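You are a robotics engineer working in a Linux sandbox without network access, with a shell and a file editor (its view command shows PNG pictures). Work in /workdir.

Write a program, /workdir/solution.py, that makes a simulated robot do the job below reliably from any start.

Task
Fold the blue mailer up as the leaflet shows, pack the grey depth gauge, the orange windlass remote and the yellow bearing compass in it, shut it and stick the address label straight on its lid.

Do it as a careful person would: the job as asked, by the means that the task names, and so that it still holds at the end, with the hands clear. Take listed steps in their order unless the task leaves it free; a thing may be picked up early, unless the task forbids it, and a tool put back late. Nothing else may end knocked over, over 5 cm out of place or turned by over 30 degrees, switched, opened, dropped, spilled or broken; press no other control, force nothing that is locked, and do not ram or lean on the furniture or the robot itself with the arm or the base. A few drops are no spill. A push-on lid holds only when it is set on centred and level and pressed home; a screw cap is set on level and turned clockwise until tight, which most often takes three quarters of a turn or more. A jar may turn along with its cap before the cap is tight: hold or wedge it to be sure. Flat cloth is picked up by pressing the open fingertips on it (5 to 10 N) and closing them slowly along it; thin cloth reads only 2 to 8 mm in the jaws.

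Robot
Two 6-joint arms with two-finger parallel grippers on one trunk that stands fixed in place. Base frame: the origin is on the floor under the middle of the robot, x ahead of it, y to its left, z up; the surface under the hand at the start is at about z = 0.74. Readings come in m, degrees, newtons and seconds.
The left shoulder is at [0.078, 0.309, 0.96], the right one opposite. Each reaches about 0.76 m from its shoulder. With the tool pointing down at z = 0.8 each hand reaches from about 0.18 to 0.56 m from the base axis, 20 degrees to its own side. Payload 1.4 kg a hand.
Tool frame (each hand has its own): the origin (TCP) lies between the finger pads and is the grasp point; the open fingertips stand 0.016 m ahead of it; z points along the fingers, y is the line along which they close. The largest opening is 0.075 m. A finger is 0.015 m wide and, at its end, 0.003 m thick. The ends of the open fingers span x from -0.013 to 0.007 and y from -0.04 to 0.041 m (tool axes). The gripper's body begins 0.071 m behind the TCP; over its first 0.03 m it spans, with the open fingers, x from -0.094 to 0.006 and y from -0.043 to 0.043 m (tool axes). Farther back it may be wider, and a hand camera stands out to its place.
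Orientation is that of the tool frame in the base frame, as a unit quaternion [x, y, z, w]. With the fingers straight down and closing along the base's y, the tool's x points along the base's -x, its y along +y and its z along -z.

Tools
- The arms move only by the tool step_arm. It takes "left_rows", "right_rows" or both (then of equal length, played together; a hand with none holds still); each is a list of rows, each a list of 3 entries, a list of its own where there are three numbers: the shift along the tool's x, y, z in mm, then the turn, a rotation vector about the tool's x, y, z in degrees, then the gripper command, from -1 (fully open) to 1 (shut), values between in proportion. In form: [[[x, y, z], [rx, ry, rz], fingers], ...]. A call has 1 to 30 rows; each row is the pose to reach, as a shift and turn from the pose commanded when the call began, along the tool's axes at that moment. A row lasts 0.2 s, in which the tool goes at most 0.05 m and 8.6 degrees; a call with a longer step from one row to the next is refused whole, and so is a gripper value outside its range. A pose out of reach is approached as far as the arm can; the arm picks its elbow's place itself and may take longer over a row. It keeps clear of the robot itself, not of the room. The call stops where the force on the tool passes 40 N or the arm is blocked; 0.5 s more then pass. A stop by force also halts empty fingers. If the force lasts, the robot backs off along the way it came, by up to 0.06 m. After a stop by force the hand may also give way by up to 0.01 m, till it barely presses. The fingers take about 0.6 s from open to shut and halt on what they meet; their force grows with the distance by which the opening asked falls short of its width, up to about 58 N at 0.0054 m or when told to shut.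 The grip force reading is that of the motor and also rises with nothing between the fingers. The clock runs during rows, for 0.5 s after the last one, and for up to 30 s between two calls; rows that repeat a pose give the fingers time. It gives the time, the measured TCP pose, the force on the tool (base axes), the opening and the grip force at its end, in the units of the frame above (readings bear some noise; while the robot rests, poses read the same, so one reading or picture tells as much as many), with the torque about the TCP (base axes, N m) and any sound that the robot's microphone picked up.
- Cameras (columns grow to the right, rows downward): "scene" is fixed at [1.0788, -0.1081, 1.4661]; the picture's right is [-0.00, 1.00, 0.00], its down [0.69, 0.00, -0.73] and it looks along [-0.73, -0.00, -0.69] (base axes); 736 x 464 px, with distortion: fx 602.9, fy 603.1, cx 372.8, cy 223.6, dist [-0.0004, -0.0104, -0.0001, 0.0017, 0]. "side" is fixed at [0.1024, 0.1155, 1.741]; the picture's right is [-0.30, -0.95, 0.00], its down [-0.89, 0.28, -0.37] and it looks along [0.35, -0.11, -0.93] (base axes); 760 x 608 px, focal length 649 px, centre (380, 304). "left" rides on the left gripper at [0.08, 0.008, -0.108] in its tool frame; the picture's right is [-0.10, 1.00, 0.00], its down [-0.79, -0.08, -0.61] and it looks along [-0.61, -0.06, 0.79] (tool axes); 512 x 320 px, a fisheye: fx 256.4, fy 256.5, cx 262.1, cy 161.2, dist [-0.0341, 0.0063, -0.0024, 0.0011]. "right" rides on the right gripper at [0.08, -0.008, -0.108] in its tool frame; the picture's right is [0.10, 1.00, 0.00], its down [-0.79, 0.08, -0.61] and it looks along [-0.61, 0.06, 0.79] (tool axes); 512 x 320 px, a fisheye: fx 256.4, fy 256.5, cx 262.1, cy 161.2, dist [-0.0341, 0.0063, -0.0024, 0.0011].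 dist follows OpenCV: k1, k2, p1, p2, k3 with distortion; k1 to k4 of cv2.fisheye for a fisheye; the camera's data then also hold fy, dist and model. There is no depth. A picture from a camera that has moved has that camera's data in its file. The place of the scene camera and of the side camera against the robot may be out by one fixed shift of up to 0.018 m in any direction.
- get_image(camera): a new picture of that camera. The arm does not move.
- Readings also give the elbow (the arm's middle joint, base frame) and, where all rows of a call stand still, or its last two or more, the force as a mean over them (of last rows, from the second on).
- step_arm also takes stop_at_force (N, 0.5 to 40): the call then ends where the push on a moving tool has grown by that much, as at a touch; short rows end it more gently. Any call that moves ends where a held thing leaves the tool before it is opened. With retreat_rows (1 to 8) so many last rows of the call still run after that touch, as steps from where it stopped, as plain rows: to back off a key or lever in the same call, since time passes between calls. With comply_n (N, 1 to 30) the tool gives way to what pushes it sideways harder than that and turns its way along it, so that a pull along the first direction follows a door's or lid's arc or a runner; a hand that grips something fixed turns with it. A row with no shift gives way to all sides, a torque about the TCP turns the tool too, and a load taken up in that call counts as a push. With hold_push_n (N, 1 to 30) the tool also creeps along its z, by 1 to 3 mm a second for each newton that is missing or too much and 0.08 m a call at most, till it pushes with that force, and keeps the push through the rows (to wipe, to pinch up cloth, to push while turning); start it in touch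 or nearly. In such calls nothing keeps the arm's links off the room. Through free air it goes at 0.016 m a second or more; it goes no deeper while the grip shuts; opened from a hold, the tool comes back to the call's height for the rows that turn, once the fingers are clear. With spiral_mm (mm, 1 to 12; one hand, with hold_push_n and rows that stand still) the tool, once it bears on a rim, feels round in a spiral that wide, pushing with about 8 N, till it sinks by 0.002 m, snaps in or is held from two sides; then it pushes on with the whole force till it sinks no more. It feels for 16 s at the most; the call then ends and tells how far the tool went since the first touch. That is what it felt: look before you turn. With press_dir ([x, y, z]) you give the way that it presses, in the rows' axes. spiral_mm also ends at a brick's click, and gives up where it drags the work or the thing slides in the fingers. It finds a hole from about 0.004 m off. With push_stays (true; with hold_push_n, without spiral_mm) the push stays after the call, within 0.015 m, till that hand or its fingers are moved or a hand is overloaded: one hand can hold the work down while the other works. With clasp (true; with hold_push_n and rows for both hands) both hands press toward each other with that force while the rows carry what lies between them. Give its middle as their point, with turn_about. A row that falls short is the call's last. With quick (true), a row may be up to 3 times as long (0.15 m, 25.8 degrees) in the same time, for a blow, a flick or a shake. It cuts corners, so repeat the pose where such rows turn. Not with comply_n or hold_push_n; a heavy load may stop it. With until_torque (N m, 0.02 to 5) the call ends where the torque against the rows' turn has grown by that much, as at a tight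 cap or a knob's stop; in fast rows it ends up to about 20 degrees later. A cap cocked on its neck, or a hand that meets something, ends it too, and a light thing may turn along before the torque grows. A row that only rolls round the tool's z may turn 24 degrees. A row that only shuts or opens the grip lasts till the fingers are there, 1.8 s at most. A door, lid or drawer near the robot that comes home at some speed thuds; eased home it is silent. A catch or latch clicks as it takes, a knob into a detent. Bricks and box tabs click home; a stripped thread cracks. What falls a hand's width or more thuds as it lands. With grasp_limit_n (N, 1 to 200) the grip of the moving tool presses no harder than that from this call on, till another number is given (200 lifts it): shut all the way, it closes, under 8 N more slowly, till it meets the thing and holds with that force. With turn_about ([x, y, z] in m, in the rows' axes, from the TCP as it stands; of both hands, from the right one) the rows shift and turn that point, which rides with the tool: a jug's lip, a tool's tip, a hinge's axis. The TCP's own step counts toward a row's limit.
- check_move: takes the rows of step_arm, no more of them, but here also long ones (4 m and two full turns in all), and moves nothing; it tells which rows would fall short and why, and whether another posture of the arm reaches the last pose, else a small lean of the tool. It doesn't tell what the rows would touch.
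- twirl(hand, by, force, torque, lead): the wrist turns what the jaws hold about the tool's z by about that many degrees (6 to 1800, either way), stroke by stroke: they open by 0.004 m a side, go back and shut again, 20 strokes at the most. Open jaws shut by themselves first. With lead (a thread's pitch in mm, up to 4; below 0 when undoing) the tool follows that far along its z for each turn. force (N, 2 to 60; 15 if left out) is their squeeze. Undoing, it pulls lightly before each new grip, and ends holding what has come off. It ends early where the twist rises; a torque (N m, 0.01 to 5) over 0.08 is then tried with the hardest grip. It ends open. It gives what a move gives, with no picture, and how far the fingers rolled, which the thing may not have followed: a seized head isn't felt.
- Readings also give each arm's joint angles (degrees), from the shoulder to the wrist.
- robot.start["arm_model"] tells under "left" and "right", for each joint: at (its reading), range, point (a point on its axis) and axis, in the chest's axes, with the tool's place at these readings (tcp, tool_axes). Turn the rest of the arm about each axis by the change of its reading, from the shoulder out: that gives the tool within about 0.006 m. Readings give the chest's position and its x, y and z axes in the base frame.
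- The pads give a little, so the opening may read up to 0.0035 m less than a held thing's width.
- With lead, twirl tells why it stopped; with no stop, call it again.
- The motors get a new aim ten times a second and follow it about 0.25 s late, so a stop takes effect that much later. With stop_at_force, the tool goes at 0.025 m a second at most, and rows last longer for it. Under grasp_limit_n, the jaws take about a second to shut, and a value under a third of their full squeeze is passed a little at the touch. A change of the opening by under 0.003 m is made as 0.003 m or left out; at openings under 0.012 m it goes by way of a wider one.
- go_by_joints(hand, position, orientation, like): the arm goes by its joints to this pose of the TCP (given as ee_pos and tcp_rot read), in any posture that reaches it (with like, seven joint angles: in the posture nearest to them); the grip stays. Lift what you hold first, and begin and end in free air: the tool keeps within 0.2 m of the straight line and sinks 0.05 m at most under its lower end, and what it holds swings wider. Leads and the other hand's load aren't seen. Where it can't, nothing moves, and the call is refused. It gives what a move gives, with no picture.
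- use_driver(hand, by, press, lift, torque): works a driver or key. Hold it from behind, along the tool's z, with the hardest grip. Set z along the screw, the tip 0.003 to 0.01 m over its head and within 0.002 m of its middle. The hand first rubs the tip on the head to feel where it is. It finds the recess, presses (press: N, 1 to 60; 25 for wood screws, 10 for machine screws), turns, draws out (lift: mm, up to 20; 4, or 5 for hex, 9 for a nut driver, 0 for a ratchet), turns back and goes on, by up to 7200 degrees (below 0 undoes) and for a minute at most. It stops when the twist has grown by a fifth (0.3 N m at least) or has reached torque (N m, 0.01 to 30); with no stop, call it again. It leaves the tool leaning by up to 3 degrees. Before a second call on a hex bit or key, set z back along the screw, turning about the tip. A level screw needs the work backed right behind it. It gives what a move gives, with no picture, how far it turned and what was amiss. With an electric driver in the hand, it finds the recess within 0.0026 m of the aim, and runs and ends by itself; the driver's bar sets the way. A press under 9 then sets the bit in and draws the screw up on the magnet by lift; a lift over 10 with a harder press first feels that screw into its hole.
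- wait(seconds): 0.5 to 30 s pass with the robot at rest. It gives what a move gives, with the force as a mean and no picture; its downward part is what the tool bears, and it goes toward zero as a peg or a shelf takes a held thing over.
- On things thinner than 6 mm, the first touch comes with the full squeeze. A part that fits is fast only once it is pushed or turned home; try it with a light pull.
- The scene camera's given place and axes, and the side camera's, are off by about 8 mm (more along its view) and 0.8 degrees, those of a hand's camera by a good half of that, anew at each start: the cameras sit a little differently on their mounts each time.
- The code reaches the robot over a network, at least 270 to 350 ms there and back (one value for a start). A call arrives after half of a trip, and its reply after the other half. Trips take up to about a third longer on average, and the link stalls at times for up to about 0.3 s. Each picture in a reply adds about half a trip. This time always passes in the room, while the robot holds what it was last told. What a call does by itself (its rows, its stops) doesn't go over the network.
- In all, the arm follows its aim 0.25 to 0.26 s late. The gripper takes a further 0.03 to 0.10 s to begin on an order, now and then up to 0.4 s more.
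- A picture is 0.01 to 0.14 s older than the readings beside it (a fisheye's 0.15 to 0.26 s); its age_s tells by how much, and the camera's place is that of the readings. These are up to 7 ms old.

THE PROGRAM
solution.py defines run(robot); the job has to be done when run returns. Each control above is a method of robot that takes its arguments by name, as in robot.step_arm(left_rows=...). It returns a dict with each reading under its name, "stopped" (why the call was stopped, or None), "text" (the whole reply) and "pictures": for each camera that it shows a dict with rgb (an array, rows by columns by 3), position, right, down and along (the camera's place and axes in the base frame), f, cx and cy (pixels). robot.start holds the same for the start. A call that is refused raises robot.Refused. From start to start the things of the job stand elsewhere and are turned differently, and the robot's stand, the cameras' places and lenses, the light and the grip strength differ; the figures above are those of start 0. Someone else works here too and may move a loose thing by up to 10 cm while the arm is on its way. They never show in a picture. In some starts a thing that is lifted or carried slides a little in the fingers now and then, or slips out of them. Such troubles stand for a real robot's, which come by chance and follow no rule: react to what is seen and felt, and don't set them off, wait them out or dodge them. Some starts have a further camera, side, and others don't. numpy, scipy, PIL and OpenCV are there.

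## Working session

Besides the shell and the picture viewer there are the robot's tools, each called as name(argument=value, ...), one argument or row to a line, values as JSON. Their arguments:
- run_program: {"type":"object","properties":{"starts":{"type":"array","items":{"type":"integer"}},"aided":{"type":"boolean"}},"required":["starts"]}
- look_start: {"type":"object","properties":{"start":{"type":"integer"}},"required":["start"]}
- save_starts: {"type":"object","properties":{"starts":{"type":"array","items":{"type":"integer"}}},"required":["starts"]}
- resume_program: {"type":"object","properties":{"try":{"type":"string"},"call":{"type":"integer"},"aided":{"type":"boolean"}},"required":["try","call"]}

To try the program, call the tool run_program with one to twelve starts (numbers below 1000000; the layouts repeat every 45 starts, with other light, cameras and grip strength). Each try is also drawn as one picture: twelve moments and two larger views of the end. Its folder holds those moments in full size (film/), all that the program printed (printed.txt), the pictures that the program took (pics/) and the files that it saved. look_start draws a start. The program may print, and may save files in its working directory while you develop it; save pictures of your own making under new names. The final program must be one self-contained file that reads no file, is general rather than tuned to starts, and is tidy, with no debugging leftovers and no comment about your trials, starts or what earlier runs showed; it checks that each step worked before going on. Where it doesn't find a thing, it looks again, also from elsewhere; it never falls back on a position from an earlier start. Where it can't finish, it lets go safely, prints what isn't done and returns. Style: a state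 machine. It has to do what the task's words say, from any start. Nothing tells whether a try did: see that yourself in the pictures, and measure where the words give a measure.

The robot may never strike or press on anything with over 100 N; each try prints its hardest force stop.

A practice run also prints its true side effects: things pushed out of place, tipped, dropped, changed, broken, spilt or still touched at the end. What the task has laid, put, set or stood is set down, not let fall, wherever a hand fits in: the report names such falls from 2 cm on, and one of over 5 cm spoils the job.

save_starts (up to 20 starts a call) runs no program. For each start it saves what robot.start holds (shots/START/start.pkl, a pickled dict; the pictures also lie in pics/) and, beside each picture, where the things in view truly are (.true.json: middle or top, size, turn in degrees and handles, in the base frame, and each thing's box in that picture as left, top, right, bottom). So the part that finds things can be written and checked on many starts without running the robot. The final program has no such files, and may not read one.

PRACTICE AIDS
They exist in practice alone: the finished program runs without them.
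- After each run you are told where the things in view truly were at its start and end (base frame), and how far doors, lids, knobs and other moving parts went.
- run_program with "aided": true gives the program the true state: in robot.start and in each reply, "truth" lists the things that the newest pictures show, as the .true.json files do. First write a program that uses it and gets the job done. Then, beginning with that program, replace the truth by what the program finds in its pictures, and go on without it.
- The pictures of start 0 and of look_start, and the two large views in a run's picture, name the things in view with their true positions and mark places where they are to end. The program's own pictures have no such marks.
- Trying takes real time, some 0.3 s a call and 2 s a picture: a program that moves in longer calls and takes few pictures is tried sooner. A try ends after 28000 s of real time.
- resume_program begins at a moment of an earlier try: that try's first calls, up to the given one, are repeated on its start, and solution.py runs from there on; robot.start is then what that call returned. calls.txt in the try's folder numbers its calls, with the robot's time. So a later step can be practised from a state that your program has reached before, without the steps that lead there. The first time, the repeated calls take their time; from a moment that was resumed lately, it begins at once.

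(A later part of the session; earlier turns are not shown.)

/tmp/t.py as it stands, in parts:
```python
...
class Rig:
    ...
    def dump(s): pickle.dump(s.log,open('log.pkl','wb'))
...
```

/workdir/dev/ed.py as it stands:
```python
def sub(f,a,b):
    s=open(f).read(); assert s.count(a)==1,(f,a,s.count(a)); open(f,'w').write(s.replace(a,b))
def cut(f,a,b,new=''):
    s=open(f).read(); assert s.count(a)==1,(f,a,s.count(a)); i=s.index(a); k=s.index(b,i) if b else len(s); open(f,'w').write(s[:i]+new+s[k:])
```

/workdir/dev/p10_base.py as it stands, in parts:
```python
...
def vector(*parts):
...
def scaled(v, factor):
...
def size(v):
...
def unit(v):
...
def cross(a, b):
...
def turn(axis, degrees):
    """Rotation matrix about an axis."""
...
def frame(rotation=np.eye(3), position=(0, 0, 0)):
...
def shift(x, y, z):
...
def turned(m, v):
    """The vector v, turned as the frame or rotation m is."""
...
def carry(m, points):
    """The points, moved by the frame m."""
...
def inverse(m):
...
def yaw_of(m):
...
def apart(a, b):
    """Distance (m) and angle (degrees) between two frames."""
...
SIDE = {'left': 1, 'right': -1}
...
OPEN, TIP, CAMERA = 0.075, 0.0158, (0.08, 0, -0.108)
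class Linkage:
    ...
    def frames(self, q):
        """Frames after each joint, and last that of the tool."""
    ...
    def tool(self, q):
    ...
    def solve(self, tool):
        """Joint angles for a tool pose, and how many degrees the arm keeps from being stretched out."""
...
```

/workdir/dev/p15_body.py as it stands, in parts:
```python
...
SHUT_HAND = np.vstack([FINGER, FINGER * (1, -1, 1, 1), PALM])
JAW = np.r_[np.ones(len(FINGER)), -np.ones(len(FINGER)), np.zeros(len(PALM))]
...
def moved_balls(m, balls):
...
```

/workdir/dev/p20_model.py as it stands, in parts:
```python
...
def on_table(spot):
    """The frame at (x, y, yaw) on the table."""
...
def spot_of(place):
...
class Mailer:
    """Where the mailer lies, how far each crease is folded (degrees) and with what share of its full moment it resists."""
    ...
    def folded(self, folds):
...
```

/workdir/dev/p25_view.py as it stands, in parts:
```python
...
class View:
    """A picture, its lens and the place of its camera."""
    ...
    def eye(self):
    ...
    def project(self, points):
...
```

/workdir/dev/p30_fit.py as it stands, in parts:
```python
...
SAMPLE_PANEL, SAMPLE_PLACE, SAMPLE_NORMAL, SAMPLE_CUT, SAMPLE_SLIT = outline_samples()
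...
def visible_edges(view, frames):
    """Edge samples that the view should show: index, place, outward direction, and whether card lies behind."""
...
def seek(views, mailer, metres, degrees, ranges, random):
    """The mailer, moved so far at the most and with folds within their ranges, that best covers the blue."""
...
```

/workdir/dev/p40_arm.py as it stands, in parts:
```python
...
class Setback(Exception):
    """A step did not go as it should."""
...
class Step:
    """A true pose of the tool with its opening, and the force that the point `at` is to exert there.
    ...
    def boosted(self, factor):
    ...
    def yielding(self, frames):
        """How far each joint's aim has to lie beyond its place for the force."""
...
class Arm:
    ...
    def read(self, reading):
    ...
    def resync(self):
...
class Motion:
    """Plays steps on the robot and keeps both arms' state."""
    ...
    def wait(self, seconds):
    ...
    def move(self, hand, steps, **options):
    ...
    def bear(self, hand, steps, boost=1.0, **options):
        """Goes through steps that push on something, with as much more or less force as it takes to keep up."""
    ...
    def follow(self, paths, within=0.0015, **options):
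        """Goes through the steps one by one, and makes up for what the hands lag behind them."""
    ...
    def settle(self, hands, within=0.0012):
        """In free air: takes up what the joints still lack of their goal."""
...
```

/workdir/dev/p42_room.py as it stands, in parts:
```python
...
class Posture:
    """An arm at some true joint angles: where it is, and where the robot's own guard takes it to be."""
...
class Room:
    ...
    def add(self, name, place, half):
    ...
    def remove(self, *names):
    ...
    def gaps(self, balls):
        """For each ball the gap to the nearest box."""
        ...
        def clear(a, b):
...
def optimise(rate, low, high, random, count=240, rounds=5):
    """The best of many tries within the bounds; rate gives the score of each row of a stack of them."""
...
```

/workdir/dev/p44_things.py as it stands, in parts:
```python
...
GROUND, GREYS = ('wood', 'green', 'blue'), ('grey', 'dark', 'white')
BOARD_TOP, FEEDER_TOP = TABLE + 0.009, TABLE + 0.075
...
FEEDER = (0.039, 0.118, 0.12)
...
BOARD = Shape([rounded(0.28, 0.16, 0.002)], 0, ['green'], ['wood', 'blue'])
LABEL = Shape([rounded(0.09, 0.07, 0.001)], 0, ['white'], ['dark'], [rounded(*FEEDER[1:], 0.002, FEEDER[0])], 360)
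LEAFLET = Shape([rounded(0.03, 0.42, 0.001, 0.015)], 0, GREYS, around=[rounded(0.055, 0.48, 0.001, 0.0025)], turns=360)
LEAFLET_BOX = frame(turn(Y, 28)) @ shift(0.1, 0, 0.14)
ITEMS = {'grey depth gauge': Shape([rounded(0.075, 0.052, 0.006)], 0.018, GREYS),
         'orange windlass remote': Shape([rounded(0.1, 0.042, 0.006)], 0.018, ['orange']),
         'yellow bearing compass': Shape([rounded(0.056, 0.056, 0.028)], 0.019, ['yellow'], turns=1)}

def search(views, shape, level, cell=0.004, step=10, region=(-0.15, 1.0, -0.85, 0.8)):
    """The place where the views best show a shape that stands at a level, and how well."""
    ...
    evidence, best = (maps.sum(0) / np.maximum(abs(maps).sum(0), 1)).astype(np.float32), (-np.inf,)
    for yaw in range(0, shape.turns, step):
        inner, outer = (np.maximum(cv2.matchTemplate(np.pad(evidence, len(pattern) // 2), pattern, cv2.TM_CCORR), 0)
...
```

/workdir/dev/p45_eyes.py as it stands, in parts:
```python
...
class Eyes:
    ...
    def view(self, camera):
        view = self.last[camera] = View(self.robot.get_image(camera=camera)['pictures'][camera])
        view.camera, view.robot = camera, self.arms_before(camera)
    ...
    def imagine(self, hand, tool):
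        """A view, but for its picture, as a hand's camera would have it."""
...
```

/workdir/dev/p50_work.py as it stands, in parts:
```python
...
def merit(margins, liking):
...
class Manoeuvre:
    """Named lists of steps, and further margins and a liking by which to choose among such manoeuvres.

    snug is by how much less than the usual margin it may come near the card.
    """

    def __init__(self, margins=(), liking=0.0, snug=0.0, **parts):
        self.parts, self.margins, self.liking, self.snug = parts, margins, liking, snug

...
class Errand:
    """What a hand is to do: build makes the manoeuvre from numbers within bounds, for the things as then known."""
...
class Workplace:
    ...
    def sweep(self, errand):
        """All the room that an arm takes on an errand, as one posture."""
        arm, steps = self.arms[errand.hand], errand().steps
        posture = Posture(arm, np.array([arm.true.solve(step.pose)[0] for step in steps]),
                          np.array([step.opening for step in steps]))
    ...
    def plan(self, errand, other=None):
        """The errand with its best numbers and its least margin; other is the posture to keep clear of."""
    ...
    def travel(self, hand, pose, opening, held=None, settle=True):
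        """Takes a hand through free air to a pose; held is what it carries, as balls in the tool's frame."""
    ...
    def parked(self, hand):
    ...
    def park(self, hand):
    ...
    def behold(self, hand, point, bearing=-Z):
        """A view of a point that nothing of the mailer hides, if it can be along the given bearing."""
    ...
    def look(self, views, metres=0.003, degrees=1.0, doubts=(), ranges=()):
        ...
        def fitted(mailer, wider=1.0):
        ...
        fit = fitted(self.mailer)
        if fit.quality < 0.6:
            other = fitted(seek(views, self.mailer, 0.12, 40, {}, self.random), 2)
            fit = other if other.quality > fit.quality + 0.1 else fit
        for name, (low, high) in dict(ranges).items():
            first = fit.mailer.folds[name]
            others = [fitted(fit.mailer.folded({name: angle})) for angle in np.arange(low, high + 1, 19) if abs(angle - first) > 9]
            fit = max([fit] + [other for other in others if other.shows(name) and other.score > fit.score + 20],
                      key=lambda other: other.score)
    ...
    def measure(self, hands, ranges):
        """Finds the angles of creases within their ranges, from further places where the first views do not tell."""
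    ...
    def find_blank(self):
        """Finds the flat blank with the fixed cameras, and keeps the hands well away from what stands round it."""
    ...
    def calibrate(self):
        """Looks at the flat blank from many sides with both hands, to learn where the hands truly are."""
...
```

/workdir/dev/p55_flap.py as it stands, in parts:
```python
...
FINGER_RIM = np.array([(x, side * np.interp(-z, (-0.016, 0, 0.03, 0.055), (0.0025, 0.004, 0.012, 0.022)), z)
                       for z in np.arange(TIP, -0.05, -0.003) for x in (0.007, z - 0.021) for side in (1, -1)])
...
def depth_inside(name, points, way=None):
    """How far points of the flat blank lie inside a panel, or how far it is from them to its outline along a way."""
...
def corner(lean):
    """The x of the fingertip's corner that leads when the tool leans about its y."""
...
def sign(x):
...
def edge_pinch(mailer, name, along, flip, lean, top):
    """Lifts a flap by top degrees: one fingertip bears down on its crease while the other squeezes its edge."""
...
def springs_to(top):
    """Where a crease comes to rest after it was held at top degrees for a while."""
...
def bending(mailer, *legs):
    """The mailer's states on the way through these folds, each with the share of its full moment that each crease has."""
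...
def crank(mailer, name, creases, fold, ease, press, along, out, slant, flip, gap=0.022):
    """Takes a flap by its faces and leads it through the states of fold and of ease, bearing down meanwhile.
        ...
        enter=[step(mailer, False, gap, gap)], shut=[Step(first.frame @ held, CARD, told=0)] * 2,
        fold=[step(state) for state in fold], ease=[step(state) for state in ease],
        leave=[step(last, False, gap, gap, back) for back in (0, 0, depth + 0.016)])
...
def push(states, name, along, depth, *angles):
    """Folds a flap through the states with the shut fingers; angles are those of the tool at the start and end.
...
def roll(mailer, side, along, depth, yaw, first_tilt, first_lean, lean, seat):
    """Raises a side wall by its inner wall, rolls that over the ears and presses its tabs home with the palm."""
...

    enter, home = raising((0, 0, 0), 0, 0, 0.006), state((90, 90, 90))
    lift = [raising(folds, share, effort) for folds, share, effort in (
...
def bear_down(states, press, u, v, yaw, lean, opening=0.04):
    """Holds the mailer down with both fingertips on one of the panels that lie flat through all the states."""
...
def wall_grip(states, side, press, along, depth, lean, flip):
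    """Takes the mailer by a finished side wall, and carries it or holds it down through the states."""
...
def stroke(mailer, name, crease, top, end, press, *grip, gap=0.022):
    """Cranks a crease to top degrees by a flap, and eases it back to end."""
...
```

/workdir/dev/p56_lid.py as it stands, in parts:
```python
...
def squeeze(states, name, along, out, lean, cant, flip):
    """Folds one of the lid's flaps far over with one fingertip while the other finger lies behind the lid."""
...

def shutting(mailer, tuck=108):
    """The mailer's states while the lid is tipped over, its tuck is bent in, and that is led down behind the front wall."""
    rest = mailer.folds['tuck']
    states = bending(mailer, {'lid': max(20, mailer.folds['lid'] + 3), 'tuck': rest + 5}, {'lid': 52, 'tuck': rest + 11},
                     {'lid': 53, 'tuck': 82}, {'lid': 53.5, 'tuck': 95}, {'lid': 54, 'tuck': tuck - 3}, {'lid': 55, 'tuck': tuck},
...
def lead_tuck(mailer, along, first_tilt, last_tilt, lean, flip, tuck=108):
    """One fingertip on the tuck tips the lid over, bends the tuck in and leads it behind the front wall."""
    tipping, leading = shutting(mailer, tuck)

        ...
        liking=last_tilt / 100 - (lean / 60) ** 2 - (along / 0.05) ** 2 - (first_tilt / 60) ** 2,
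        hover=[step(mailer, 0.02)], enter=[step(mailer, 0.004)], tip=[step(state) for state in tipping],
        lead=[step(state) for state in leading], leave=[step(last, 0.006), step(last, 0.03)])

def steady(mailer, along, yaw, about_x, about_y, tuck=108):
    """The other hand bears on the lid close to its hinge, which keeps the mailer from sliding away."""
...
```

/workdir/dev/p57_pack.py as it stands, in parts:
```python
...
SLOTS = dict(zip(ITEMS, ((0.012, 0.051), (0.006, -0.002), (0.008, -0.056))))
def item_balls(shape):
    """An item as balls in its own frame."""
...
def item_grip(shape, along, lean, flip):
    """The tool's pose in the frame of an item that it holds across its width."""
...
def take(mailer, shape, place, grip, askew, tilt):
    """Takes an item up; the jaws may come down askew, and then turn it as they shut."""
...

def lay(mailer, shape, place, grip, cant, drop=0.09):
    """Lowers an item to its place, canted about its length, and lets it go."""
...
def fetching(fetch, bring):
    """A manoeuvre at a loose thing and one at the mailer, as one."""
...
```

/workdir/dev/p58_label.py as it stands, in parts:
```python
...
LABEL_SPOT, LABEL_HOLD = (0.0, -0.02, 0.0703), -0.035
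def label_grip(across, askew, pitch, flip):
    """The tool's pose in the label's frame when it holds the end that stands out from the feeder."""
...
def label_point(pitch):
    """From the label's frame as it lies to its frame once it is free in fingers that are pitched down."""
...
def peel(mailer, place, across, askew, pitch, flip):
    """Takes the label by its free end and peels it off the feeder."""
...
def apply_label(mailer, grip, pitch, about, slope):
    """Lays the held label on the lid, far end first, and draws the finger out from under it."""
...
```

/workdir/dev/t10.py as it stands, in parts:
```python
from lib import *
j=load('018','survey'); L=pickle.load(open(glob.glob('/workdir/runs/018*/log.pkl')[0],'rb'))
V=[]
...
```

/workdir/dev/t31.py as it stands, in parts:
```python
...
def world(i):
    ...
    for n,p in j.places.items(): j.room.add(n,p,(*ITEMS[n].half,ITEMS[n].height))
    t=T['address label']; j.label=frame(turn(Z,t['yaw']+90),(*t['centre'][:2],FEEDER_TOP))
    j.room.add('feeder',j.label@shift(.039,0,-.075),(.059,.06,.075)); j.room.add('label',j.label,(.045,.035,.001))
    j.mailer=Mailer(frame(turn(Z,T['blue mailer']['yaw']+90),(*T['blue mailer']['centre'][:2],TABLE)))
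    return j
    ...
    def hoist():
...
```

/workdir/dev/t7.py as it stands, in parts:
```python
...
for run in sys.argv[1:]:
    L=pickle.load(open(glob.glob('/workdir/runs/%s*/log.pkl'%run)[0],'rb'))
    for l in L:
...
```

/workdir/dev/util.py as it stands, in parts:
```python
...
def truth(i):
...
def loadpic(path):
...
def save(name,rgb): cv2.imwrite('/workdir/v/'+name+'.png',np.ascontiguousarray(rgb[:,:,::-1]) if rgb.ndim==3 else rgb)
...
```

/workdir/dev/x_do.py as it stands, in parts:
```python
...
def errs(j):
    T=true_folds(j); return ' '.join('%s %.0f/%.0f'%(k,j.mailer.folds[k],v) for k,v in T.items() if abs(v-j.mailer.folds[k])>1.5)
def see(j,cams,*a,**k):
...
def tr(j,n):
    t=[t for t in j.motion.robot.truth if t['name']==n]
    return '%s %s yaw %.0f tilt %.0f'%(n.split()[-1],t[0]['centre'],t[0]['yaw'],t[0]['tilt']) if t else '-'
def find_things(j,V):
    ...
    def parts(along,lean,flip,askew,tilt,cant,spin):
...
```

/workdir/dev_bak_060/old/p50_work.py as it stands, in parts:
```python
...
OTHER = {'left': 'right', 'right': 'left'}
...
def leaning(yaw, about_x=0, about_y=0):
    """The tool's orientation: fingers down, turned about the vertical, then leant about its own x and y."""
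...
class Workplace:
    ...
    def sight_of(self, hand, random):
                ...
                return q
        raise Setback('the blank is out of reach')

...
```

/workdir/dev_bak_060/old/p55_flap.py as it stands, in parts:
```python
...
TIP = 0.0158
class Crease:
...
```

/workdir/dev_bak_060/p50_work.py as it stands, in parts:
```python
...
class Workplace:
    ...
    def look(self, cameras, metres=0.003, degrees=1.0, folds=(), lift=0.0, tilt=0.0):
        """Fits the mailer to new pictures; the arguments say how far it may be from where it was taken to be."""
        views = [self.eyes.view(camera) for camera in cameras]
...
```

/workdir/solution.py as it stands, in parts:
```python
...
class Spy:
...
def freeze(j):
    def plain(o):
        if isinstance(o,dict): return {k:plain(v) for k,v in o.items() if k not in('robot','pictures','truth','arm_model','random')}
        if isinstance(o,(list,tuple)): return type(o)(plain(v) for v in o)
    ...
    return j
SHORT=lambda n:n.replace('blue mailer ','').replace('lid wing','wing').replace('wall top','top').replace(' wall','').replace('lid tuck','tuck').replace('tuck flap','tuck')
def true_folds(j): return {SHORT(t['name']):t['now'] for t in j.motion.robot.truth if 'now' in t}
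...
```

```bash
cd /workdir/dev; python3 - <<'E'
from ed import *
s=open('p55_flap.py').read()
s=s.replace("        fold=[step(state) for state in fold], ease=","        work=[step(state) for state in fold], ease=").replace("        stay=[","        work=[")
open('p55_flap.py','w').write(s)
sub('p55_flap.py',"0, 0.006), state((90, 90, 90))","0, 0.006), state((90, 90, 90))")
s=open('p56_lid.py').read()
s=s.replace(", tuck=108)",")").replace("shutting(mailer, tuck)","shutting(mailer)").replace("    rest = mailer.folds['tuck']\n","    rest, tuck = mailer.folds['tuck'], 111\n")
s=s.replace("""        hover=[step(mailer, 0.02)], enter=[step(mailer, 0.004)], tip=[step(state) for state in tipping],
        lead=[step(state) for state in leading], leave=[step(last, 0.006), step(last, 0.03)])""","""        hover=[step(mailer, 0.02)], enter=[step(mailer, 0.004)], tip=[step(state) for state in tipping],
        lead=[step(state) for state in leading], leave=[step(last, 0.006), step(last, 0.03)], alone=len(tipping) + 1)""")
open('p56_lid.py','w').write(s)
sub('p50_work.py',"""    snug is by how much less than the usual margin it may come near the card.
""","""    snug is by how much less than the usual margin it may come near the card, and alone is how many of its steps
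    are over before the other hand comes to help.
""")
sub('p50_work.py',"""snug=0.0, **parts):
        self.parts, self.margins, self.liking, self.snug = parts, margins, liking, snug""","""snug=0.0, alone=0, **parts):
        self.parts, self.margins, self.liking, self.snug, self.alone = parts, margins, liking, snug, alone""")
sub('p50_work.py',"        arm, steps = self.arms[errand.hand], errand().steps\n","        manoeuvre = errand()\n        arm, steps = self.arms[errand.hand], manoeuvre.steps[manoeuvre.alone:]\n")
sub('p50_work.py',"""        if fit.quality < 0.6:
            other = fitted(seek(views, self.mailer, 0.12, 40, {}, self.random), 2)
            fit = other if other.quality > fit.quality + 0.1 else fit
""","""        if fit.quality < 0.6:
            other = fitted(seek(views, self.mailer, 0.12, 40, {}, self.random), 2)
            fit = other if other.quality > fit.quality + 0.1 else fit
        if len(ranges) > 2:
            other = fitted(seek(views, fit.mailer, 0.003, 1, ranges, self.random))
            fit = other if other.score > fit.score + 20 else fit
""")
sub('p44_things.py',"def search(views, shape, level, cell=0.004, step=10, region=(-0.15, 1.0, -0.85, 0.8)):","def search(views, shape, level, cell=0.004, step=10, region=(-0.15, 1.0, -0.85, 0.8), yaws=None):")
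sub('p44_things.py',"for yaw in range(0, shape.turns, step):","for yaw in range(*(yaws or (0, shape.turns)), step):")
sub('p57_pack.py',"def lay(",'''def nudge(mailer, shape, place, face, offset, length, *angles):
    """Pushes an item along and round with the shut fingers; also gives where that should leave it."""
    inward = turned(turn(Z, 90 * np.floor(face)), X)
    half, beside = np.r_[shape.half, 0], cross(Z, inward)
    contact = -inward * half + scaled(beside * half, offset)
    rotation, way, angle = leaning(*angles), turned(place, inward), 0
    rim = (FINGER_RIM - (0, 0, TIP)) @ np.swapaxes(rotation, -1, -2)
    rise = 0.004 - rim[..., 2].min(-1)
    ahead = np.where(rim[..., 2] + rise[..., None] < shape.height + 0.002, (rim * way[..., None, :]).sum(-1), -1).max(-1)
    for _ in range(4):
        lever = turned(turn(Z, angle), contact)
        angle = angle + np.degrees(cross(lever, inward)[..., 2] * length / 4 / (size(half) ** 2 / 3 + size(contact) ** 2))
    after = place @ frame(turn(Z, angle), contact + scaled(inward, length) - turned(turn(Z, angle), contact))

    def step(on, up=0.0, force=0.0):
        tip = carry(place, contact) + scaled(way, on - ahead) + scaled(Z, rise + up)
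        return Step(tool_at(rotation, tip), 0, force * way, card=mailer)

    return after, Manoeuvre(hover=[step(-0.006, 0.026)], enter=[step(-0.006)], work=[step(0), step(length, 0, 0.7)],
                            leave=[step(length - 0.005), step(length - 0.005, 0.03)])


def lay(''')
open('p58_label.py','a').write('''

def dab(mailer, place, flip, lean, about_x):
    """Presses a label that lies on the lid down with both fingertips, a finger's width at a time."""
    rotation, opening = leaning(90 + 90 * sign(flip), about_x, lean), 0.034

    def step(along, up=0.0, force=0.0, card=None):
        pose = place @ tool_at(rotation, vector(along, 0, up), vector(corner(lean), 0, TIP))
        return Step(pose, opening, -force * Z, card=card, touch=['lid'])

    spots = np.linspace(-0.038, 0.038, 8)
    return Manoeuvre(
        liking=-(lean / 20) ** 2, hover=[step(spots[0], 0.02, card=mailer)],
        work=[s for along in spots for s in (step(along, 0.006), step(along), step(along, 0, 6), step(along, 0, 6),
                                             step(along), step(along, 0.006))],
        leave=[step(spots[-1], 0.006, card=mailer), step(spots[-1], 0.04)])
''')
sub('p58_label.py',"def dab(mailer, place, flip, lean, about_x):","def dab(mailer, place, flip, lean):")
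sub('p58_label.py',"leaning(90 + 90 * sign(flip), about_x, lean), 0.034","leaning(90 + 90 * sign(flip), 0, lean), 0.034")
E
cat > p60_hands.py <<'E'


# ---------------------------------------------------------------- choosing hands and places, and doing the folds

ROOMY, TIGHT = 0.7, 0.45
EITHER = (-1, 1)
ANY_LEAN = [(-180, 180), (-50, 50), (-45, 45)]
BACK_EAR_GRIP = [(0.08, 0.115), (0.02, 0.047), (-90, 120), EITHER]
WALL_GRIP = [(-0.042, 0.03), (0.022, 0.045), (-46, 46), EITHER]
ROLL = [(-0.018, 0.018), (0.012, 0.02), (-40, 40), (10, 60), (-40, 40), (-46, 20), (-0.042, -0.015)]


def card_balls(mailer):
    """The mailer's cut edges as balls in its own frame."""
    index = np.flatnonzero(SAMPLE_CUT & ~SAMPLE_SLIT)[::2]
    points = carry(mailer.at(np.eye(4)).frames()[SAMPLE_PANEL[index]], vector(*SAMPLE_PLACE[index].T, CARD / 2))
    return vector(*points.T, CARD / 2)


def hands_for(name):
    """Both hands, first the one on that panel's side."""
    return ('left', 'right') if name.startswith('left') else ('right', 'left')


def either(hands, build, bounds):
    """The options to do one errand with one of these hands."""
    return [[Errand(hand, build, bounds)] for hand in hands]


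class Hands(Workplace):
    """Plans manoeuvres and carries them out.

    An option is a list of errands: the first is to be done now, the others must be possible at the same place.
    """

    def __init__(self, robot):
        super().__init__(robot)
        self.wish = None        # the spot where the mailer had best lie
        self.locked = []        # the side walls whose tabs are home
        self.unsure = {}        # ranges of the folds that were worked on and are not yet measured
        self.letting_go = None  # the hand that holds the mailer, and its steps to leave it
        self.carrier = None     # the hand that carries an item or the label

    def bearing_down(self, press=15):
        """Makes the errand on which the other hand holds the mailer still for a worker."""
        def hold(worker):
            folds = [step.card.folds for step in worker().steps][::-2]

            def states():
                return [self.mailer] + [self.mailer.folded(state) for state in folds[::-1]]

            hand = OTHER[worker.hand]
            if self.locked:
                side = hand if hand in self.locked else self.locked[0]
                return Errand(hand, lambda *p: wall_grip(states(), side, 12, *p), WALL_GRIP)
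            return Errand(hand, lambda *p: bear_down(states(), press, *p),
                          [(-0.05, 0.06 if self.mailer.folds['back'] > 3 else 0.24), (-0.16, 0.16), (-180, 180), (-40, 40)])
        return hold

    def choose(self, options, hold=None):
        """The least margin, the errand and the helper's errand of the first option that has room, else of the best."""
        best = (-np.inf,)
        for errand, *others in options:
            worker, helper = self.plan(errand, None if hold else self.parked(OTHER[errand.hand])), None
            margin = min([worker.margin] + [self.plan(other).margin for other in others if worker.margin > 0])
            if hold and margin > 0:
                helper = self.plan(hold(worker), self.sweep(worker))
                if helper.margin < min(margin, ROOMY):
                    worker = self.plan(errand, self.sweep(helper))
                    helper = self.plan(hold(worker), self.sweep(worker))
                margin = min(margin, worker.margin, helper.margin)
            best = max(best, (margin, worker, helper), key=lambda choice: choice[0])
            if margin > ROOMY:
                break
        return best

    def station(self, errands):
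        """The errands' least margin with the mailer at the spot that suits them best, and that spot."""
        balls, back = card_balls(self.mailer), inverse(self.mailer.place)
        cuts = np.cumsum([3] + [len(errand.bounds) for errand in errands[:-1]])

        def margins(tries):
            spots, *numbers = np.split(tries, cuts, 1)
            places = on_table(spots)
            return np.column_stack([self.room.gaps(moved_balls(places, balls)).min(1) / 0.008] + [
                self.margins(errand.hand, errand.build(*own.T), None, places @ back) for errand, own in zip(errands, numbers)])

        bounds = [(0.26, 0.44), (self.wish[1] - 0.12, self.wish[1] + 0.1), (-35, 30)]
        best = optimise(lambda tries: merit(margins(tries), -size((tries[:, :3] - self.wish) / (0.15, 0.5, 80))),
                        *zip(*bounds + [bound for errand in errands for bound in errand.bounds]), self.random, 360, 8)[0]
        return margins(best[None]).min(), best[:3]

    def way_to(self, spot):
        """Places through which the mailer can slide to a spot, or None."""
        balls, start, share = card_balls(self.mailer), spot_of(self.mailer.place), np.linspace(0, 1, 13)[:, None]

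        def places(bends):
            bulge = bends[..., None, :3] * (1 - share) + bends[..., None, 3:] * share
            return on_table(start + share * (spot - start) + 4 * share * (1 - share) * bulge * (0.05, 0.05, 20))

        ends = self.room.gaps(moved_balls(on_table([start, spot]), balls)).min(1)
        wanted = np.minimum(0.006, np.minimum(ends[0] + 0.01 * share, ends[1] + 0.01 * (1 - share)))[:, 0]

        def lack(bends):
            return np.maximum(wanted - self.room.gaps(moved_balls(places(bends), balls)).min(-1), 0).max(-1)

        bends = np.zeros(6)
        if lack(bends) > 0.001:
            bends = optimise(lambda tries: -lack(tries) - 0.0005 * size(tries), [-1] * 6, [1] * 6, self.random, 60, 6)[0]
        return list(places(bends)[2::2]) if lack(bends) < 0.005 else None

    def handles(self):
        """The standing flaps by which the mailer can be slid before it has a finished wall."""
        return [side + ' back ear' for side in ('right', 'left') if 65 < self.mailer.folds[side + ' back ear'] < 110]

    def slide(self, spot):
        """Slides the mailer to a spot, by a finished wall or else by a standing ear; tells whether it could."""
        way = self.way_to(spot)
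        if way is None:
            return False

        def states():
            raised = [shift(0, 0, 0.002) @ place for place in [self.mailer.place] + way]
            return [self.mailer] + [self.mailer.at(place) for place in raised + way[-1:]]

        options = [option for side in self.locked for option in either(
            hands_for(side), lambda *p, side=side: wall_grip(states(), side, 0, *p), WALL_GRIP)]
        options = options or [option for name in self.handles() for option in either(
            hands_for(name), lambda *p, name=name: crank(self.mailer, name, [name], states(), [], 0, *p), BACK_EAR_GRIP)]
        margin, worker, _ = self.choose(options)
        if margin < 0.15:
            return False
        self.park(OTHER[worker.hand])
        steps = self.arrive(worker)
        self.grasp(worker.hand, steps, 25)
        self.motion.move(worker.hand, steps['work'][:-1], speed=0.012, rate=3)
        self.motion.settle([worker.hand])
        self.mailer = steps['work'][-1].card
        self.motion.move(worker.hand, steps['work'][-1:] + steps['leave'], speed=0.015, slips=3)
        self.look(self.eyes.views(worker.hand, 'scene'), 0.007, 3)
        return True

    def prepare(self, options, hold=None):
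        """Plans an errand and its helper, if need be after sliding the mailer to where there is room for them."""
        margin, worker, helper = self.choose(options, hold)
        if margin < TIGHT and (self.locked or self.handles()) and self.mailer.folds['lid'] < 60:
            stations = []
            for errands in options:
                stations.append(self.station(errands))
                if stations[-1][0] > ROOMY:
                    break
            for better, spot in sorted(stations, key=lambda station: -station[0]):
                if better > margin + 0.1 and self.slide(spot):
                    margin, worker, helper = self.choose(options, hold)
                    break
        if margin < 0.05:
            raise Setback('there is no room for the hands')
        return worker, helper

    def arrive(self, errand, doubts=(), held=None):
        """Takes a hand to the start of its errand, looks at the mailer again, and gives the manoeuvre."""
        first, before = errand()['hover'][0], self.mailer.place
        self.travel(errand.hand, first.pose, first.told, held)
        self.look(self.eyes.views(errand.hand, 'scene'), doubts=doubts)
        way, angle = apart(before, self.mailer.place)
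        if way > 0.012 or angle > 5:
            raise Setback('the mailer has moved')
        steps = errand()
        self.motion.move(errand.hand, steps['hover'])
        self.motion.settle([errand.hand])
        return steps

    def grasp(self, hand, steps, force, thinnest=0.001):
        self.motion.move(hand, steps['enter'], speed=0.012)
        if steps['shut']:
            self.motion.move(hand, steps['shut'], grasp_limit_n=force)
            if self.arms[hand].opening < thinnest:
                raise Setback('the fingers hold nothing')

    def begin(self, options, hold=None, doubts=()):
        """Plans one of the options, sets the helper on if it has one, and takes the worker to its start."""
        worker, helper = self.prepare(options, hold)
        self.park(worker.hand if helper else OTHER[worker.hand])
        if helper:
            steps = self.arrive(helper)
            self.grasp(helper.hand, steps, 25)
            self.motion.move(helper.hand, steps['work'][-1], speed=0.008)
            self.letting_go = helper.hand, steps['leave']
        return worker, self.arrive(worker, doubts)

    def let_go(self):
        if self.letting_go:
            (hand, steps), self.letting_go = self.letting_go, None
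            self.motion.move(hand, steps, speed=0.015, slips=3)

    def verify(self, hand, expected):
        """Lets go of the mailer and measures the folds that were worked on."""
        self.mailer = self.mailer.folded(expected)
        self.let_go()
        self.measure((hand, OTHER[hand]), self.unsure)
        self.unsure = {}

    def withdraw(self, hand):
        """Frees a hand from whatever it was doing."""
        arm, card = self.arms[hand], self.mailer.frames()
        pose, squeezing = arm.pose, arm.grip < arm.opening - 0.0008
        opening = min(arm.opening + 0.018, OPEN) if squeezing else arm.opening

        def margin(tool):
            posture = Posture(arm, arm.true.solve(tool)[0], opening)
            return min(self.room.margins(posture, card, self.posture(OTHER[hand])).min(), 1.3)

        if squeezing or arm.load.any() or margin(pose) < 1.3:
            ways = [unit(Z * up - pose[:3, 2]) for up in (0, 0.6, 3)]
            away = max((shift(*(0.045 * way)) @ pose for way in ways), key=margin)
            arm.resync()
            self.motion.move(hand, [Step(pose, opening)] * 2 + [Step(away, opening)], speed=0.012, slips=3)

    def recover(self):
        """After a setback: takes the hands away and looks how things stand."""
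        if self.mailer is None:
            return
        helper, self.letting_go = self.letting_go and self.letting_go[0], None
        free = sorted((hand for hand in SIDE if hand != self.carrier), key=lambda hand: hand == helper)
        for hand in free:
            self.withdraw(hand)
        for hand in free:
            self.park(hand)
        if self.eyes.calibrated:
            middle = carry(self.mailer.place, 0.03 * Z)
            self.look([self.behold(free[self.random.integers(len(free))], middle), self.eyes.view('scene')], 0.01, 4,
                      ranges=self.unsure)
            self.measure(free, self.unsure)
            self.unsure = {}

    def pinch(self, name, along):
        """Creases a flat flap, so that its edge stands off the table."""
        worker, steps = self.begin(self.pinching(name, along))
        hand, rest = worker.hand, self.mailer.folds[name]
        self.unsure = {name: (0, 40)}
        self.motion.move(hand, steps['land'], speed=0.006)
        self.motion.move(hand, steps['squeeze'], grasp_limit_n=8)
        self.motion.move(hand, steps['lift'], grasp_limit_n=8, rate=3)
        caught = self.arms[hand].opening > 1.5 * steps['lift'][0].told
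        self.motion.wait(10 if caught else 0.5)
        self.motion.move(hand, steps['leave'], grasp_limit_n=200, slips=3)
        self.verify(hand, {name: 0.6 * (rest + worker.numbers[3]) - 7 if caught else rest})

    def pinching(self, name, along):
        return either(hands_for(name), lambda *p: edge_pinch(self.mailer, name, *p), [along, EITHER, (-35, 35), (31, 50)])

    def push_over(self, name, along, top, press):
        """Pushes a creased flap far over, so that it springs back to upright."""
        def states():
            angles = [angle for angle in (35, 55, 75, 95, 115, 130, 139) if self.mailer.folds[name] + 5 < angle < top - 3]
            return [self.mailer] + [self.mailer.folded({name: angle}) for angle in angles + [top, 0.595 * top]]

        worker, steps = self.begin(either(hands_for(name), lambda *p: push(states(), name, *p), [along, (0.016, 0.022)] + 2 * ANY_LEAN),
                                   self.bearing_down(press), {name: 3})
        hand, ears = worker.hand, [side + ' front ear' for side in SIDE if name == 'front']
        self.unsure = {name: (0, 105)} | dict.fromkeys(ears, (-25, -5))
        self.motion.move(hand, steps['enter'], speed=0.012)
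        boost = self.motion.bear(hand, steps['fold'], speed=0.008)
        self.motion.follow({hand: [steps['fold'][-1].boosted(boost)]}, speed=0.008)
        self.motion.wait(12)
        self.motion.move(hand, [step.boosted(min(boost, 1)) for step in steps['leave']], speed=0.015)
        self.verify(hand, {name: 0.595 * top} | dict.fromkeys(ears, -14))

    def cranking(self, name, crease, tops, bounds, hands, end=None, gap=0.022):
        """The options to crank a crease by a flap. A flap that leads another crease is held a little farther in,
        because card that is bent back does not spring back."""
        def build(top, *grip):
            mailer = self.mailer.folded({name: self.mailer.folds[name] + 7 * (name != crease)})
            return stroke(mailer, name, crease, top, springs_to(top) if end is None else end, 5 * (name != crease), *grip, gap=gap)

        return [option for top in tops for option in either(hands, lambda *p, top=top: build(top, *p), bounds)]

    def crank_over(self, crease, options, doubts, force=200):
        worker, steps = self.begin(options, self.bearing_down(), doubts)
        hand, top = worker.hand, steps['work'][-1].card.folds[crease]
        self.grasp(hand, steps, force)
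        self.unsure = {crease: (-20, 110)}
        self.motion.move(hand, steps['work'])
        self.motion.wait(10)
        self.motion.move(hand, steps['ease'] + steps['leave'], speed=0.02, slips=3)
        self.verify(hand, {crease: top if top < self.mailer.folds[crease] else max(0.59 * top - 2, self.mailer.folds[crease])})

    def squeeze_over(self, name, top):
        """Folds a wing far over against the lid, so that it springs back to square."""
        def build(*p):
            return squeeze([self.mailer] + bending(self.mailer, {name: top}, {name: springs_to(top)}), name, *p)

        worker, steps = self.begin(either(hands_for(name), build, [(0.185, 0.215), (0.04, 0.048), (-75, 75), (0, 25), EITHER]),
                                   self.bearing_down(), {name: 3, 'lid': 3})
        hand, count = worker.hand, 1 + int(np.argmax([step.card.folds[name] for step in steps['fold']]))
        self.unsure = {name: (30, 110)}
        self.motion.move(hand, steps['enter'], speed=0.012)
        self.motion.move(hand, steps['fold'][:count], speed=0.008, slips=3, grasp_limit_n=200)
        self.motion.wait(10)
        self.motion.move(hand, steps['fold'][count:] + steps['leave'], speed=0.012, slips=3)
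        self.verify(hand, {name: 0.58 * top})

    def rolling(self, side, folds=()):
        return Errand(side, lambda *p: roll(self.mailer.folded(dict(folds)), side, *p), ROLL)

    def roll_in(self, side, steps):
        """Rolls a side wall in and rocks the palm on it till its tabs click."""
        self.unsure = {side + ' outer': (0, 90), side + ' top': (0, 90), side + ' inner': (0, 122)}
        self.motion.move(side, steps['enter'], speed=0.012, grasp_limit_n=200)
        for part, speed in (('lift', 0.008), ('spread', 0.004), ('stand', 0.006)):
            self.motion.move(side, steps[part], speed=speed, slips=3)
        self.motion.wait(3)
        clicks = self.motion.clicks
        for part in ('over', 'down'):
            self.motion.move(side, steps[part], speed=0.004, slips=5)
        self.mailer = self.mailer.folded({side + ' outer': 90, side + ' top': 78, side + ' inner': 102})
        self.motion.move(side, steps['lean'], speed=0.008, rate=3, slips=5)
        for step in steps['seat']:
            self.motion.move(side, step, speed=0.003, slips=5)
        for step in steps['rock']:
            if self.motion.clicks == clicks:
                self.motion.move(side, step, rate=1.5, slips=5)
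        self.motion.move(side, steps['leave'], speed=0.015, slips=5)
        if self.motion.clicks == clicks:
            raise Setback(f'the tabs of the {side} wall did not click')
        self.locked.append(side)
        self.unsure = {}
        self.mailer = self.mailer.folded({side + ' front ear': 90, side + ' back ear': 90, 'front': 88.5, 'back': 89})
        self.let_go()
        self.look(self.eyes.views(*SIDE, 'scene'), 0.008, 4, {'lid': 3})
E
cat > p70_job.py <<'E'


# ---------------------------------------------------------------- the job

LABELLING = [(-0.028, 0.028), (-100, 100), (0, 40), EITHER, EITHER, (8, 40)]


class Job(Hands):
    """The states of the job. Each either finds its work done or does one step of it, and names the next state."""

    def __init__(self, robot):
        super().__init__(robot)
        self.places = {}  # of the board, the leaflet, the label and the items that are not packed
        self.packed = []
        self.grip = None  # the tool's pose in the frame of what it carries

    def note(self, name, place):
        """Keeps a thing's place, and the hands away from it."""
        self.places[name] = place
        if name == 'board':
            foot = on_table(spot_of(place) - (0, 0, 180 * round(yaw_of(place) / 180)))
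            self.places[name] = shift(0, 0, BOARD_TOP - TABLE) @ foot
            self.room.add(name, foot, (*BOARD.half, BOARD_TOP - TABLE))
            self.room.add('basket', foot @ shift(0.07, 0.25, 0), (0.23, 0.15, 0.1))
        elif name == 'leaflet':
            self.room.add(name, place @ shift(-0.003, 0, 0) @ LEAFLET_BOX, (0.1, 0.23, 0.16))
        elif name == 'label':
            self.room.add('feeder', on_table(spot_of(place @ shift(FEEDER[0], 0, 0))), (0.06, 0.06, FEEDER_TOP - TABLE))
            self.room.add(name, place, (*LABEL.half, 0.001))
        else:
            self.room.add(name, place, (*ITEMS[name].half, ITEMS[name].height))

    def ground_at(self, place):
        """The level and the shades of what an item would lie on there."""
        if (abs(carry(inverse(self.places['board']), place[:3, 3])[:2]) < BOARD.half).all():
            return BOARD_TOP, ('green',)
        if depth_inside('floor', carry(inverse(self.mailer.place), place[:3, 3])) > 0:
            return TABLE + CARD, ('blue',)
        return TABLE, GROUND

    def sight(self, name, views):
        """Looks for a thing where it was, and then everywhere; tells whether the views show it."""
        shape, level = {'board': (BOARD, BOARD_TOP), 'label': (LABEL, FEEDER_TOP)}.get(name) or (ITEMS[name], BOARD_TOP)
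        for place in [self.places[name]] * (name in self.places) + [None]:
            place, other = search(views, shape, level)[0] if place is None else place.copy(), None
            if name in ITEMS:
                place[2, 3], other = self.ground_at(place)
            place, match = refine(views, shape, place, (0.01, 0.01, 10), self.random, card=self.mailer.frames(),
                                  other=('dark', 'wood') if name == 'label' else other)
            if match > 0.42:
                self.note(name, place)
                return True
        return False

    def seek_out(self, name, hand):
        """Looks for a thing from near by, and if need be from other places."""
        for wander in (0, 0.04, 0.1, 0.2):
            point = self.places[name][:3, 3] + wander * unit(self.random.normal(size=3) * (1, 1, 0))
            if self.sight(name, [self.behold(hand, point)] + (self.eyes.views(*self.eyes.fixed) if wander else [])):
                return
        raise Setback(f'the {name} is not to be seen')

    def approach(self, name, errand):
        """Takes a hand to the start of its errand at a loose thing, looks at that again, and gives the manoeuvre."""
        first, before = errand()['hover'][0], self.places[name]
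        self.travel(errand.hand, first.pose, first.told)
        seen = self.sight(name, self.eyes.views(errand.hand, 'scene'))
        way, angle = apart(before, self.places[name])
        if not seen or way > 0.012 or angle > 10:
            raise Setback(f'the {name} is not where it was')
        self.room.remove(name)
        steps = errand()
        self.motion.move(errand.hand, steps['hover'])
        self.motion.settle([errand.hand])
        return steps

    def survey(self):
        self.find_blank()
        self.calibrate()
        return 'find the things'

    def find_things(self):
        middle = self.mailer.place[:3, 3]
        near = [self.behold(hand, middle + (0.17, 0.22 * s, 0), unit(2 * X - Z)) for hand, s in SIDE.items()]
        views = self.look(near + self.eyes.views(*self.eyes.fixed)).views
        leaflet, score = search(views[:2], LEAFLET, TABLE, 0.003, 2, yaws=(-14, 15),
                                region=(middle[0] + 0.22, middle[0] + 0.55, middle[1] - 0.45, middle[1] + 0.45))
        if score > 0.45:
            self.note('leaflet', leaflet)
        for name in ('board', 'label', *ITEMS):
            if not self.sight(name, views):
                raise Setback(f'the {name} is not to be seen')
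        self.wish = vector(0.385, min(self.places['board'][1, 3] - 0.34, -0.06), 5)
        return 'crease the flaps'

    def crease_flaps(self):
        """Creases the inner walls, so that a finger fits under them, and stands the back ears up."""
        folds = self.mailer.folds
        inners = [side + ' inner' for side in SIDE if folds[side + ' inner'] < 9]
        ears = sorted((side + ' back ear' for side in ('right', 'left') if folds[side + ' back ear'] < 76), key=lambda name: -folds[name])
        for name in inners:
            if not ears or (folds[ears[0]] < 6 and self.choose(self.pinching(name, (-0.012, 0.012)))[0] > TIGHT):
                self.pinch(name, (-0.012, 0.012))
                return 'crease the flaps'
        if not ears:
            return 'lift the back'
        if folds[ears[0]] < 6:
            self.pinch(max(ears, key=lambda name: min(self.choose(self.pinching(name, (0.075, 0.104)))[0], ROOMY)), (0.075, 0.104))
        else:
            self.push_over(ears[0], (0.075, 0.104), 148, 15)
        return 'crease the flaps'

    def hoisting(self, tops, end=None):
        return [option for top in tops for side in ('right', 'left')
                for option in self.cranking(side + ' back ear', 'back', [top], BACK_EAR_GRIP, [side], end)]

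    def lift_back(self):
        """Creases the back wall, which lifts the lid off the table."""
        back = self.mailer.folds['back']
        if back > 35:
            return 'fold the front'
        self.crank_over('back', self.hoisting([78] if back > 18 else [78, 58]), dict.fromkeys(['back'] + self.handles(), 3))
        return 'lift the back'

    def fold_front(self):
        front = self.mailer.folds['front']
        if front > 85.5:
            return 'fold the ears'
        if front < 6:
            self.pinch('front', (-0.085, 0.085))
        else:
            self.front_top = min(self.front_top + (88 - front) / 0.6, 156) if front > 70 else 148
            self.push_over('front', (-0.085, 0.085), self.front_top, 21)
        return 'fold the front'

    def fold_ears(self):
        for name in [side + part for part in (' front ear', ' back ear') for side in ('right', 'left')]:
            angle, along = self.mailer.folds[name], (-0.112, -0.085) if 'front' in name else (0.085, 0.112)
            if not 76 < angle < 97:
                options = self.cranking(name, name, [147 if angle < 90 else 86], [along, (0.02, 0.045), (-130, 130), EITHER],
                                        hands_for(name), 85)
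                self.crank_over(name, options, {name: 3}, 25)
                return 'fold the ears'
        return 'lock the first wall'

    def lock_first_wall(self):
        """One hand raises the back wall by its ear and holds it, while the other rolls the far side wall in."""
        if self.locked:
            return 'lock the second wall'
        options = [[hoist, self.rolling(OTHER[hoist.hand], {'back': 90})] for hoist, in self.hoisting([92], 92)]
        worker, steps = self.begin(options, self.bearing_down(), dict.fromkeys(['back'] + self.handles(), 3))
        hand, side, last = worker.hand, OTHER[worker.hand], steps['work'][-1]
        self.grasp(hand, steps, 200)
        self.unsure = {'back': (30, 90)}
        self.motion.move(hand, steps['work'])
        self.motion.move(hand, [Step(last.pose, CARD, -8 * Z, told=0, moment=last.moment)] * 2)
        self.mailer = self.mailer.folded({'back': 89})
        self.let_go()
        self.letting_go = hand, steps['leave']
        self.look(self.eyes.views(side, 'scene'), doubts={'back': 3, 'lid': 3})
        if self.mailer.folds['back'] < 84:
            raise Setback('the back wall is not upright')
        roller = self.plan(self.rolling(side), self.posture(hand))
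        if roller.margin < 0.05:
            raise Setback('there is no room to roll the side wall in')
        self.roll_in(side, self.arrive(roller, {side + ' inner': 3}))
        return 'lock the first wall'

    def lock_second_wall(self):
        self.wish = vector(0.37, min(self.places['board'][1, 3] - 0.23, 0), 0)
        if len(self.locked) == 2:
            return 'fetch an item'
        side = OTHER[self.locked[0]]
        self.roll_in(side, self.begin([[self.rolling(side)]], self.bearing_down(), {side + ' inner': 3})[1])
        return 'lock the second wall'

    @property
    def item(self):
        """The item that is to be packed next."""
        return next((name for name in ITEMS if name not in self.packed), None)

    def laying(self, grip, cant, spin):
        shape = ITEMS[self.item]
        slot = self.mailer.place @ shift(*SLOTS[self.item], CARD) @ frame(turn(Z, spin if shape.turns == 1 else 90 + 90 * sign(spin)))
        return lay(self.mailer, shape, slot, grip, cant)

    def fetch_item(self):
        name = self.item
        if name is None:
            return 'fold the lid flaps'
        self.park('right')
        self.seek_out(name, 'left')
        self.room.remove(name)
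        shape, round_one = ITEMS[name], ITEMS[name].turns == 1
        along = 0.4 * shape.half[0] * (not round_one)
        bounds = [(-along, along), (-45, 45), EITHER, (-180, 180) if round_one else (-32, 32), (-8, 8)]

        def taking(place, *p):
            return take(self.mailer, shape, place, item_grip(shape, *p[:3]), *p[3:])

        def packing(*p):
            return fetching(taking(self.places[name], *p[:5]), self.laying(item_grip(shape, *p[:3]), *p[5:]))

        def nudging(*p):
            after, steps = nudge(self.mailer, shape, self.places[name], *p[:6])
            steps.margins = [self.room.gaps(moved_balls(shift(0, 0, 0.02) @ after, item_balls(shape) - (0, 0, 0.009, 0))).min(-1) / 0.004 + 1]
            return fetching(steps, taking(after, *p[6:]))

        if self.choose(either(SIDE, lambda *p: taking(self.places[name], *p), bounds))[0] < 0.3:
            pusher = self.plan(Errand('left', nudging, [(0, 3.99), (-0.75, 0.75), (0.015, 0.04)] + ANY_LEAN + bounds), self.parked('right'))
            if pusher.margin > 0.05:
                steps = self.approach(name, pusher)
                self.motion.move('left', steps['enter'] + steps['work'] + steps['leave'], speed=0.006)
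                self.note(name, nudge(self.mailer, shape, self.places[name], *pusher.numbers[:6])[0])
                return 'fetch an item'
        worker = self.prepare(either(SIDE, packing, bounds + [(-12, 12), (-180, 180)]))[0]
        self.park(OTHER[worker.hand])
        steps = self.approach(name, worker)
        self.grasp(worker.hand, steps, 25, 2 * shape.half[1] - 0.008)
        self.carrier, self.grip = worker.hand, item_grip(shape, *worker.numbers[:3])
        self.motion.move(worker.hand, steps['lift'], speed=0.015)
        return 'lay the item'

    def lay_item(self):
        name, hand = self.item, self.carrier
        shape = ITEMS[name]
        if self.arms[hand].opening < 2 * shape.half[1] - 0.008:
            self.carrier = None
            raise Setback(f'the {name} has slipped out')
        self.park(OTHER[hand])
        worker = self.plan(Errand(hand, lambda *p: self.laying(self.grip, *p), [(-12, 12), (-180, 180)]), self.posture(OTHER[hand]))
        steps = self.arrive(worker, held=moved_balls(inverse(self.grip), item_balls(shape)))
        self.motion.move(hand, steps['lower'], speed=0.012)
        self.carrier, self.places[name] = None, steps['lower'][-1].pose @ inverse(self.grip)
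        self.motion.move(hand, steps['leave'], speed=0.012, slips=3)
        self.places[name] = shift(0, 0, CARD) @ on_table(spot_of(self.places[name]))
        if not self.sight(name, self.eyes.views(hand)):
            self.seek_out(name, hand)
        if self.ground_at(self.places[name])[1] == ('blue',):
            self.room.remove(name)
            self.packed.append(name)
        return 'fetch an item'

    def fold_lid_flaps(self):
        folds = self.mailer.folds
        for name in ('right wing', 'left wing'):
            if folds[name] < 35:
                options = self.cranking(name, name, (110, 98), [(0.15, 0.235), (0.015, 0.048), (-100, 100), EITHER], [name.split()[0]], gap=0.018)
                self.crank_over(name, options, {name: 3, 'lid': 3})
                return 'fold the lid flaps'
            if folds[name] < 83:
                self.squeeze_over(name, 158)
                return 'fold the lid flaps'
        if folds['tuck'] > 36:
            return 'shut the lid'
        options = self.cranking('tuck', 'tuck', (90, 80), [(-0.08, 0.08), (0.012, 0.05), (-110, 110), EITHER], SIDE, gap=0.018)
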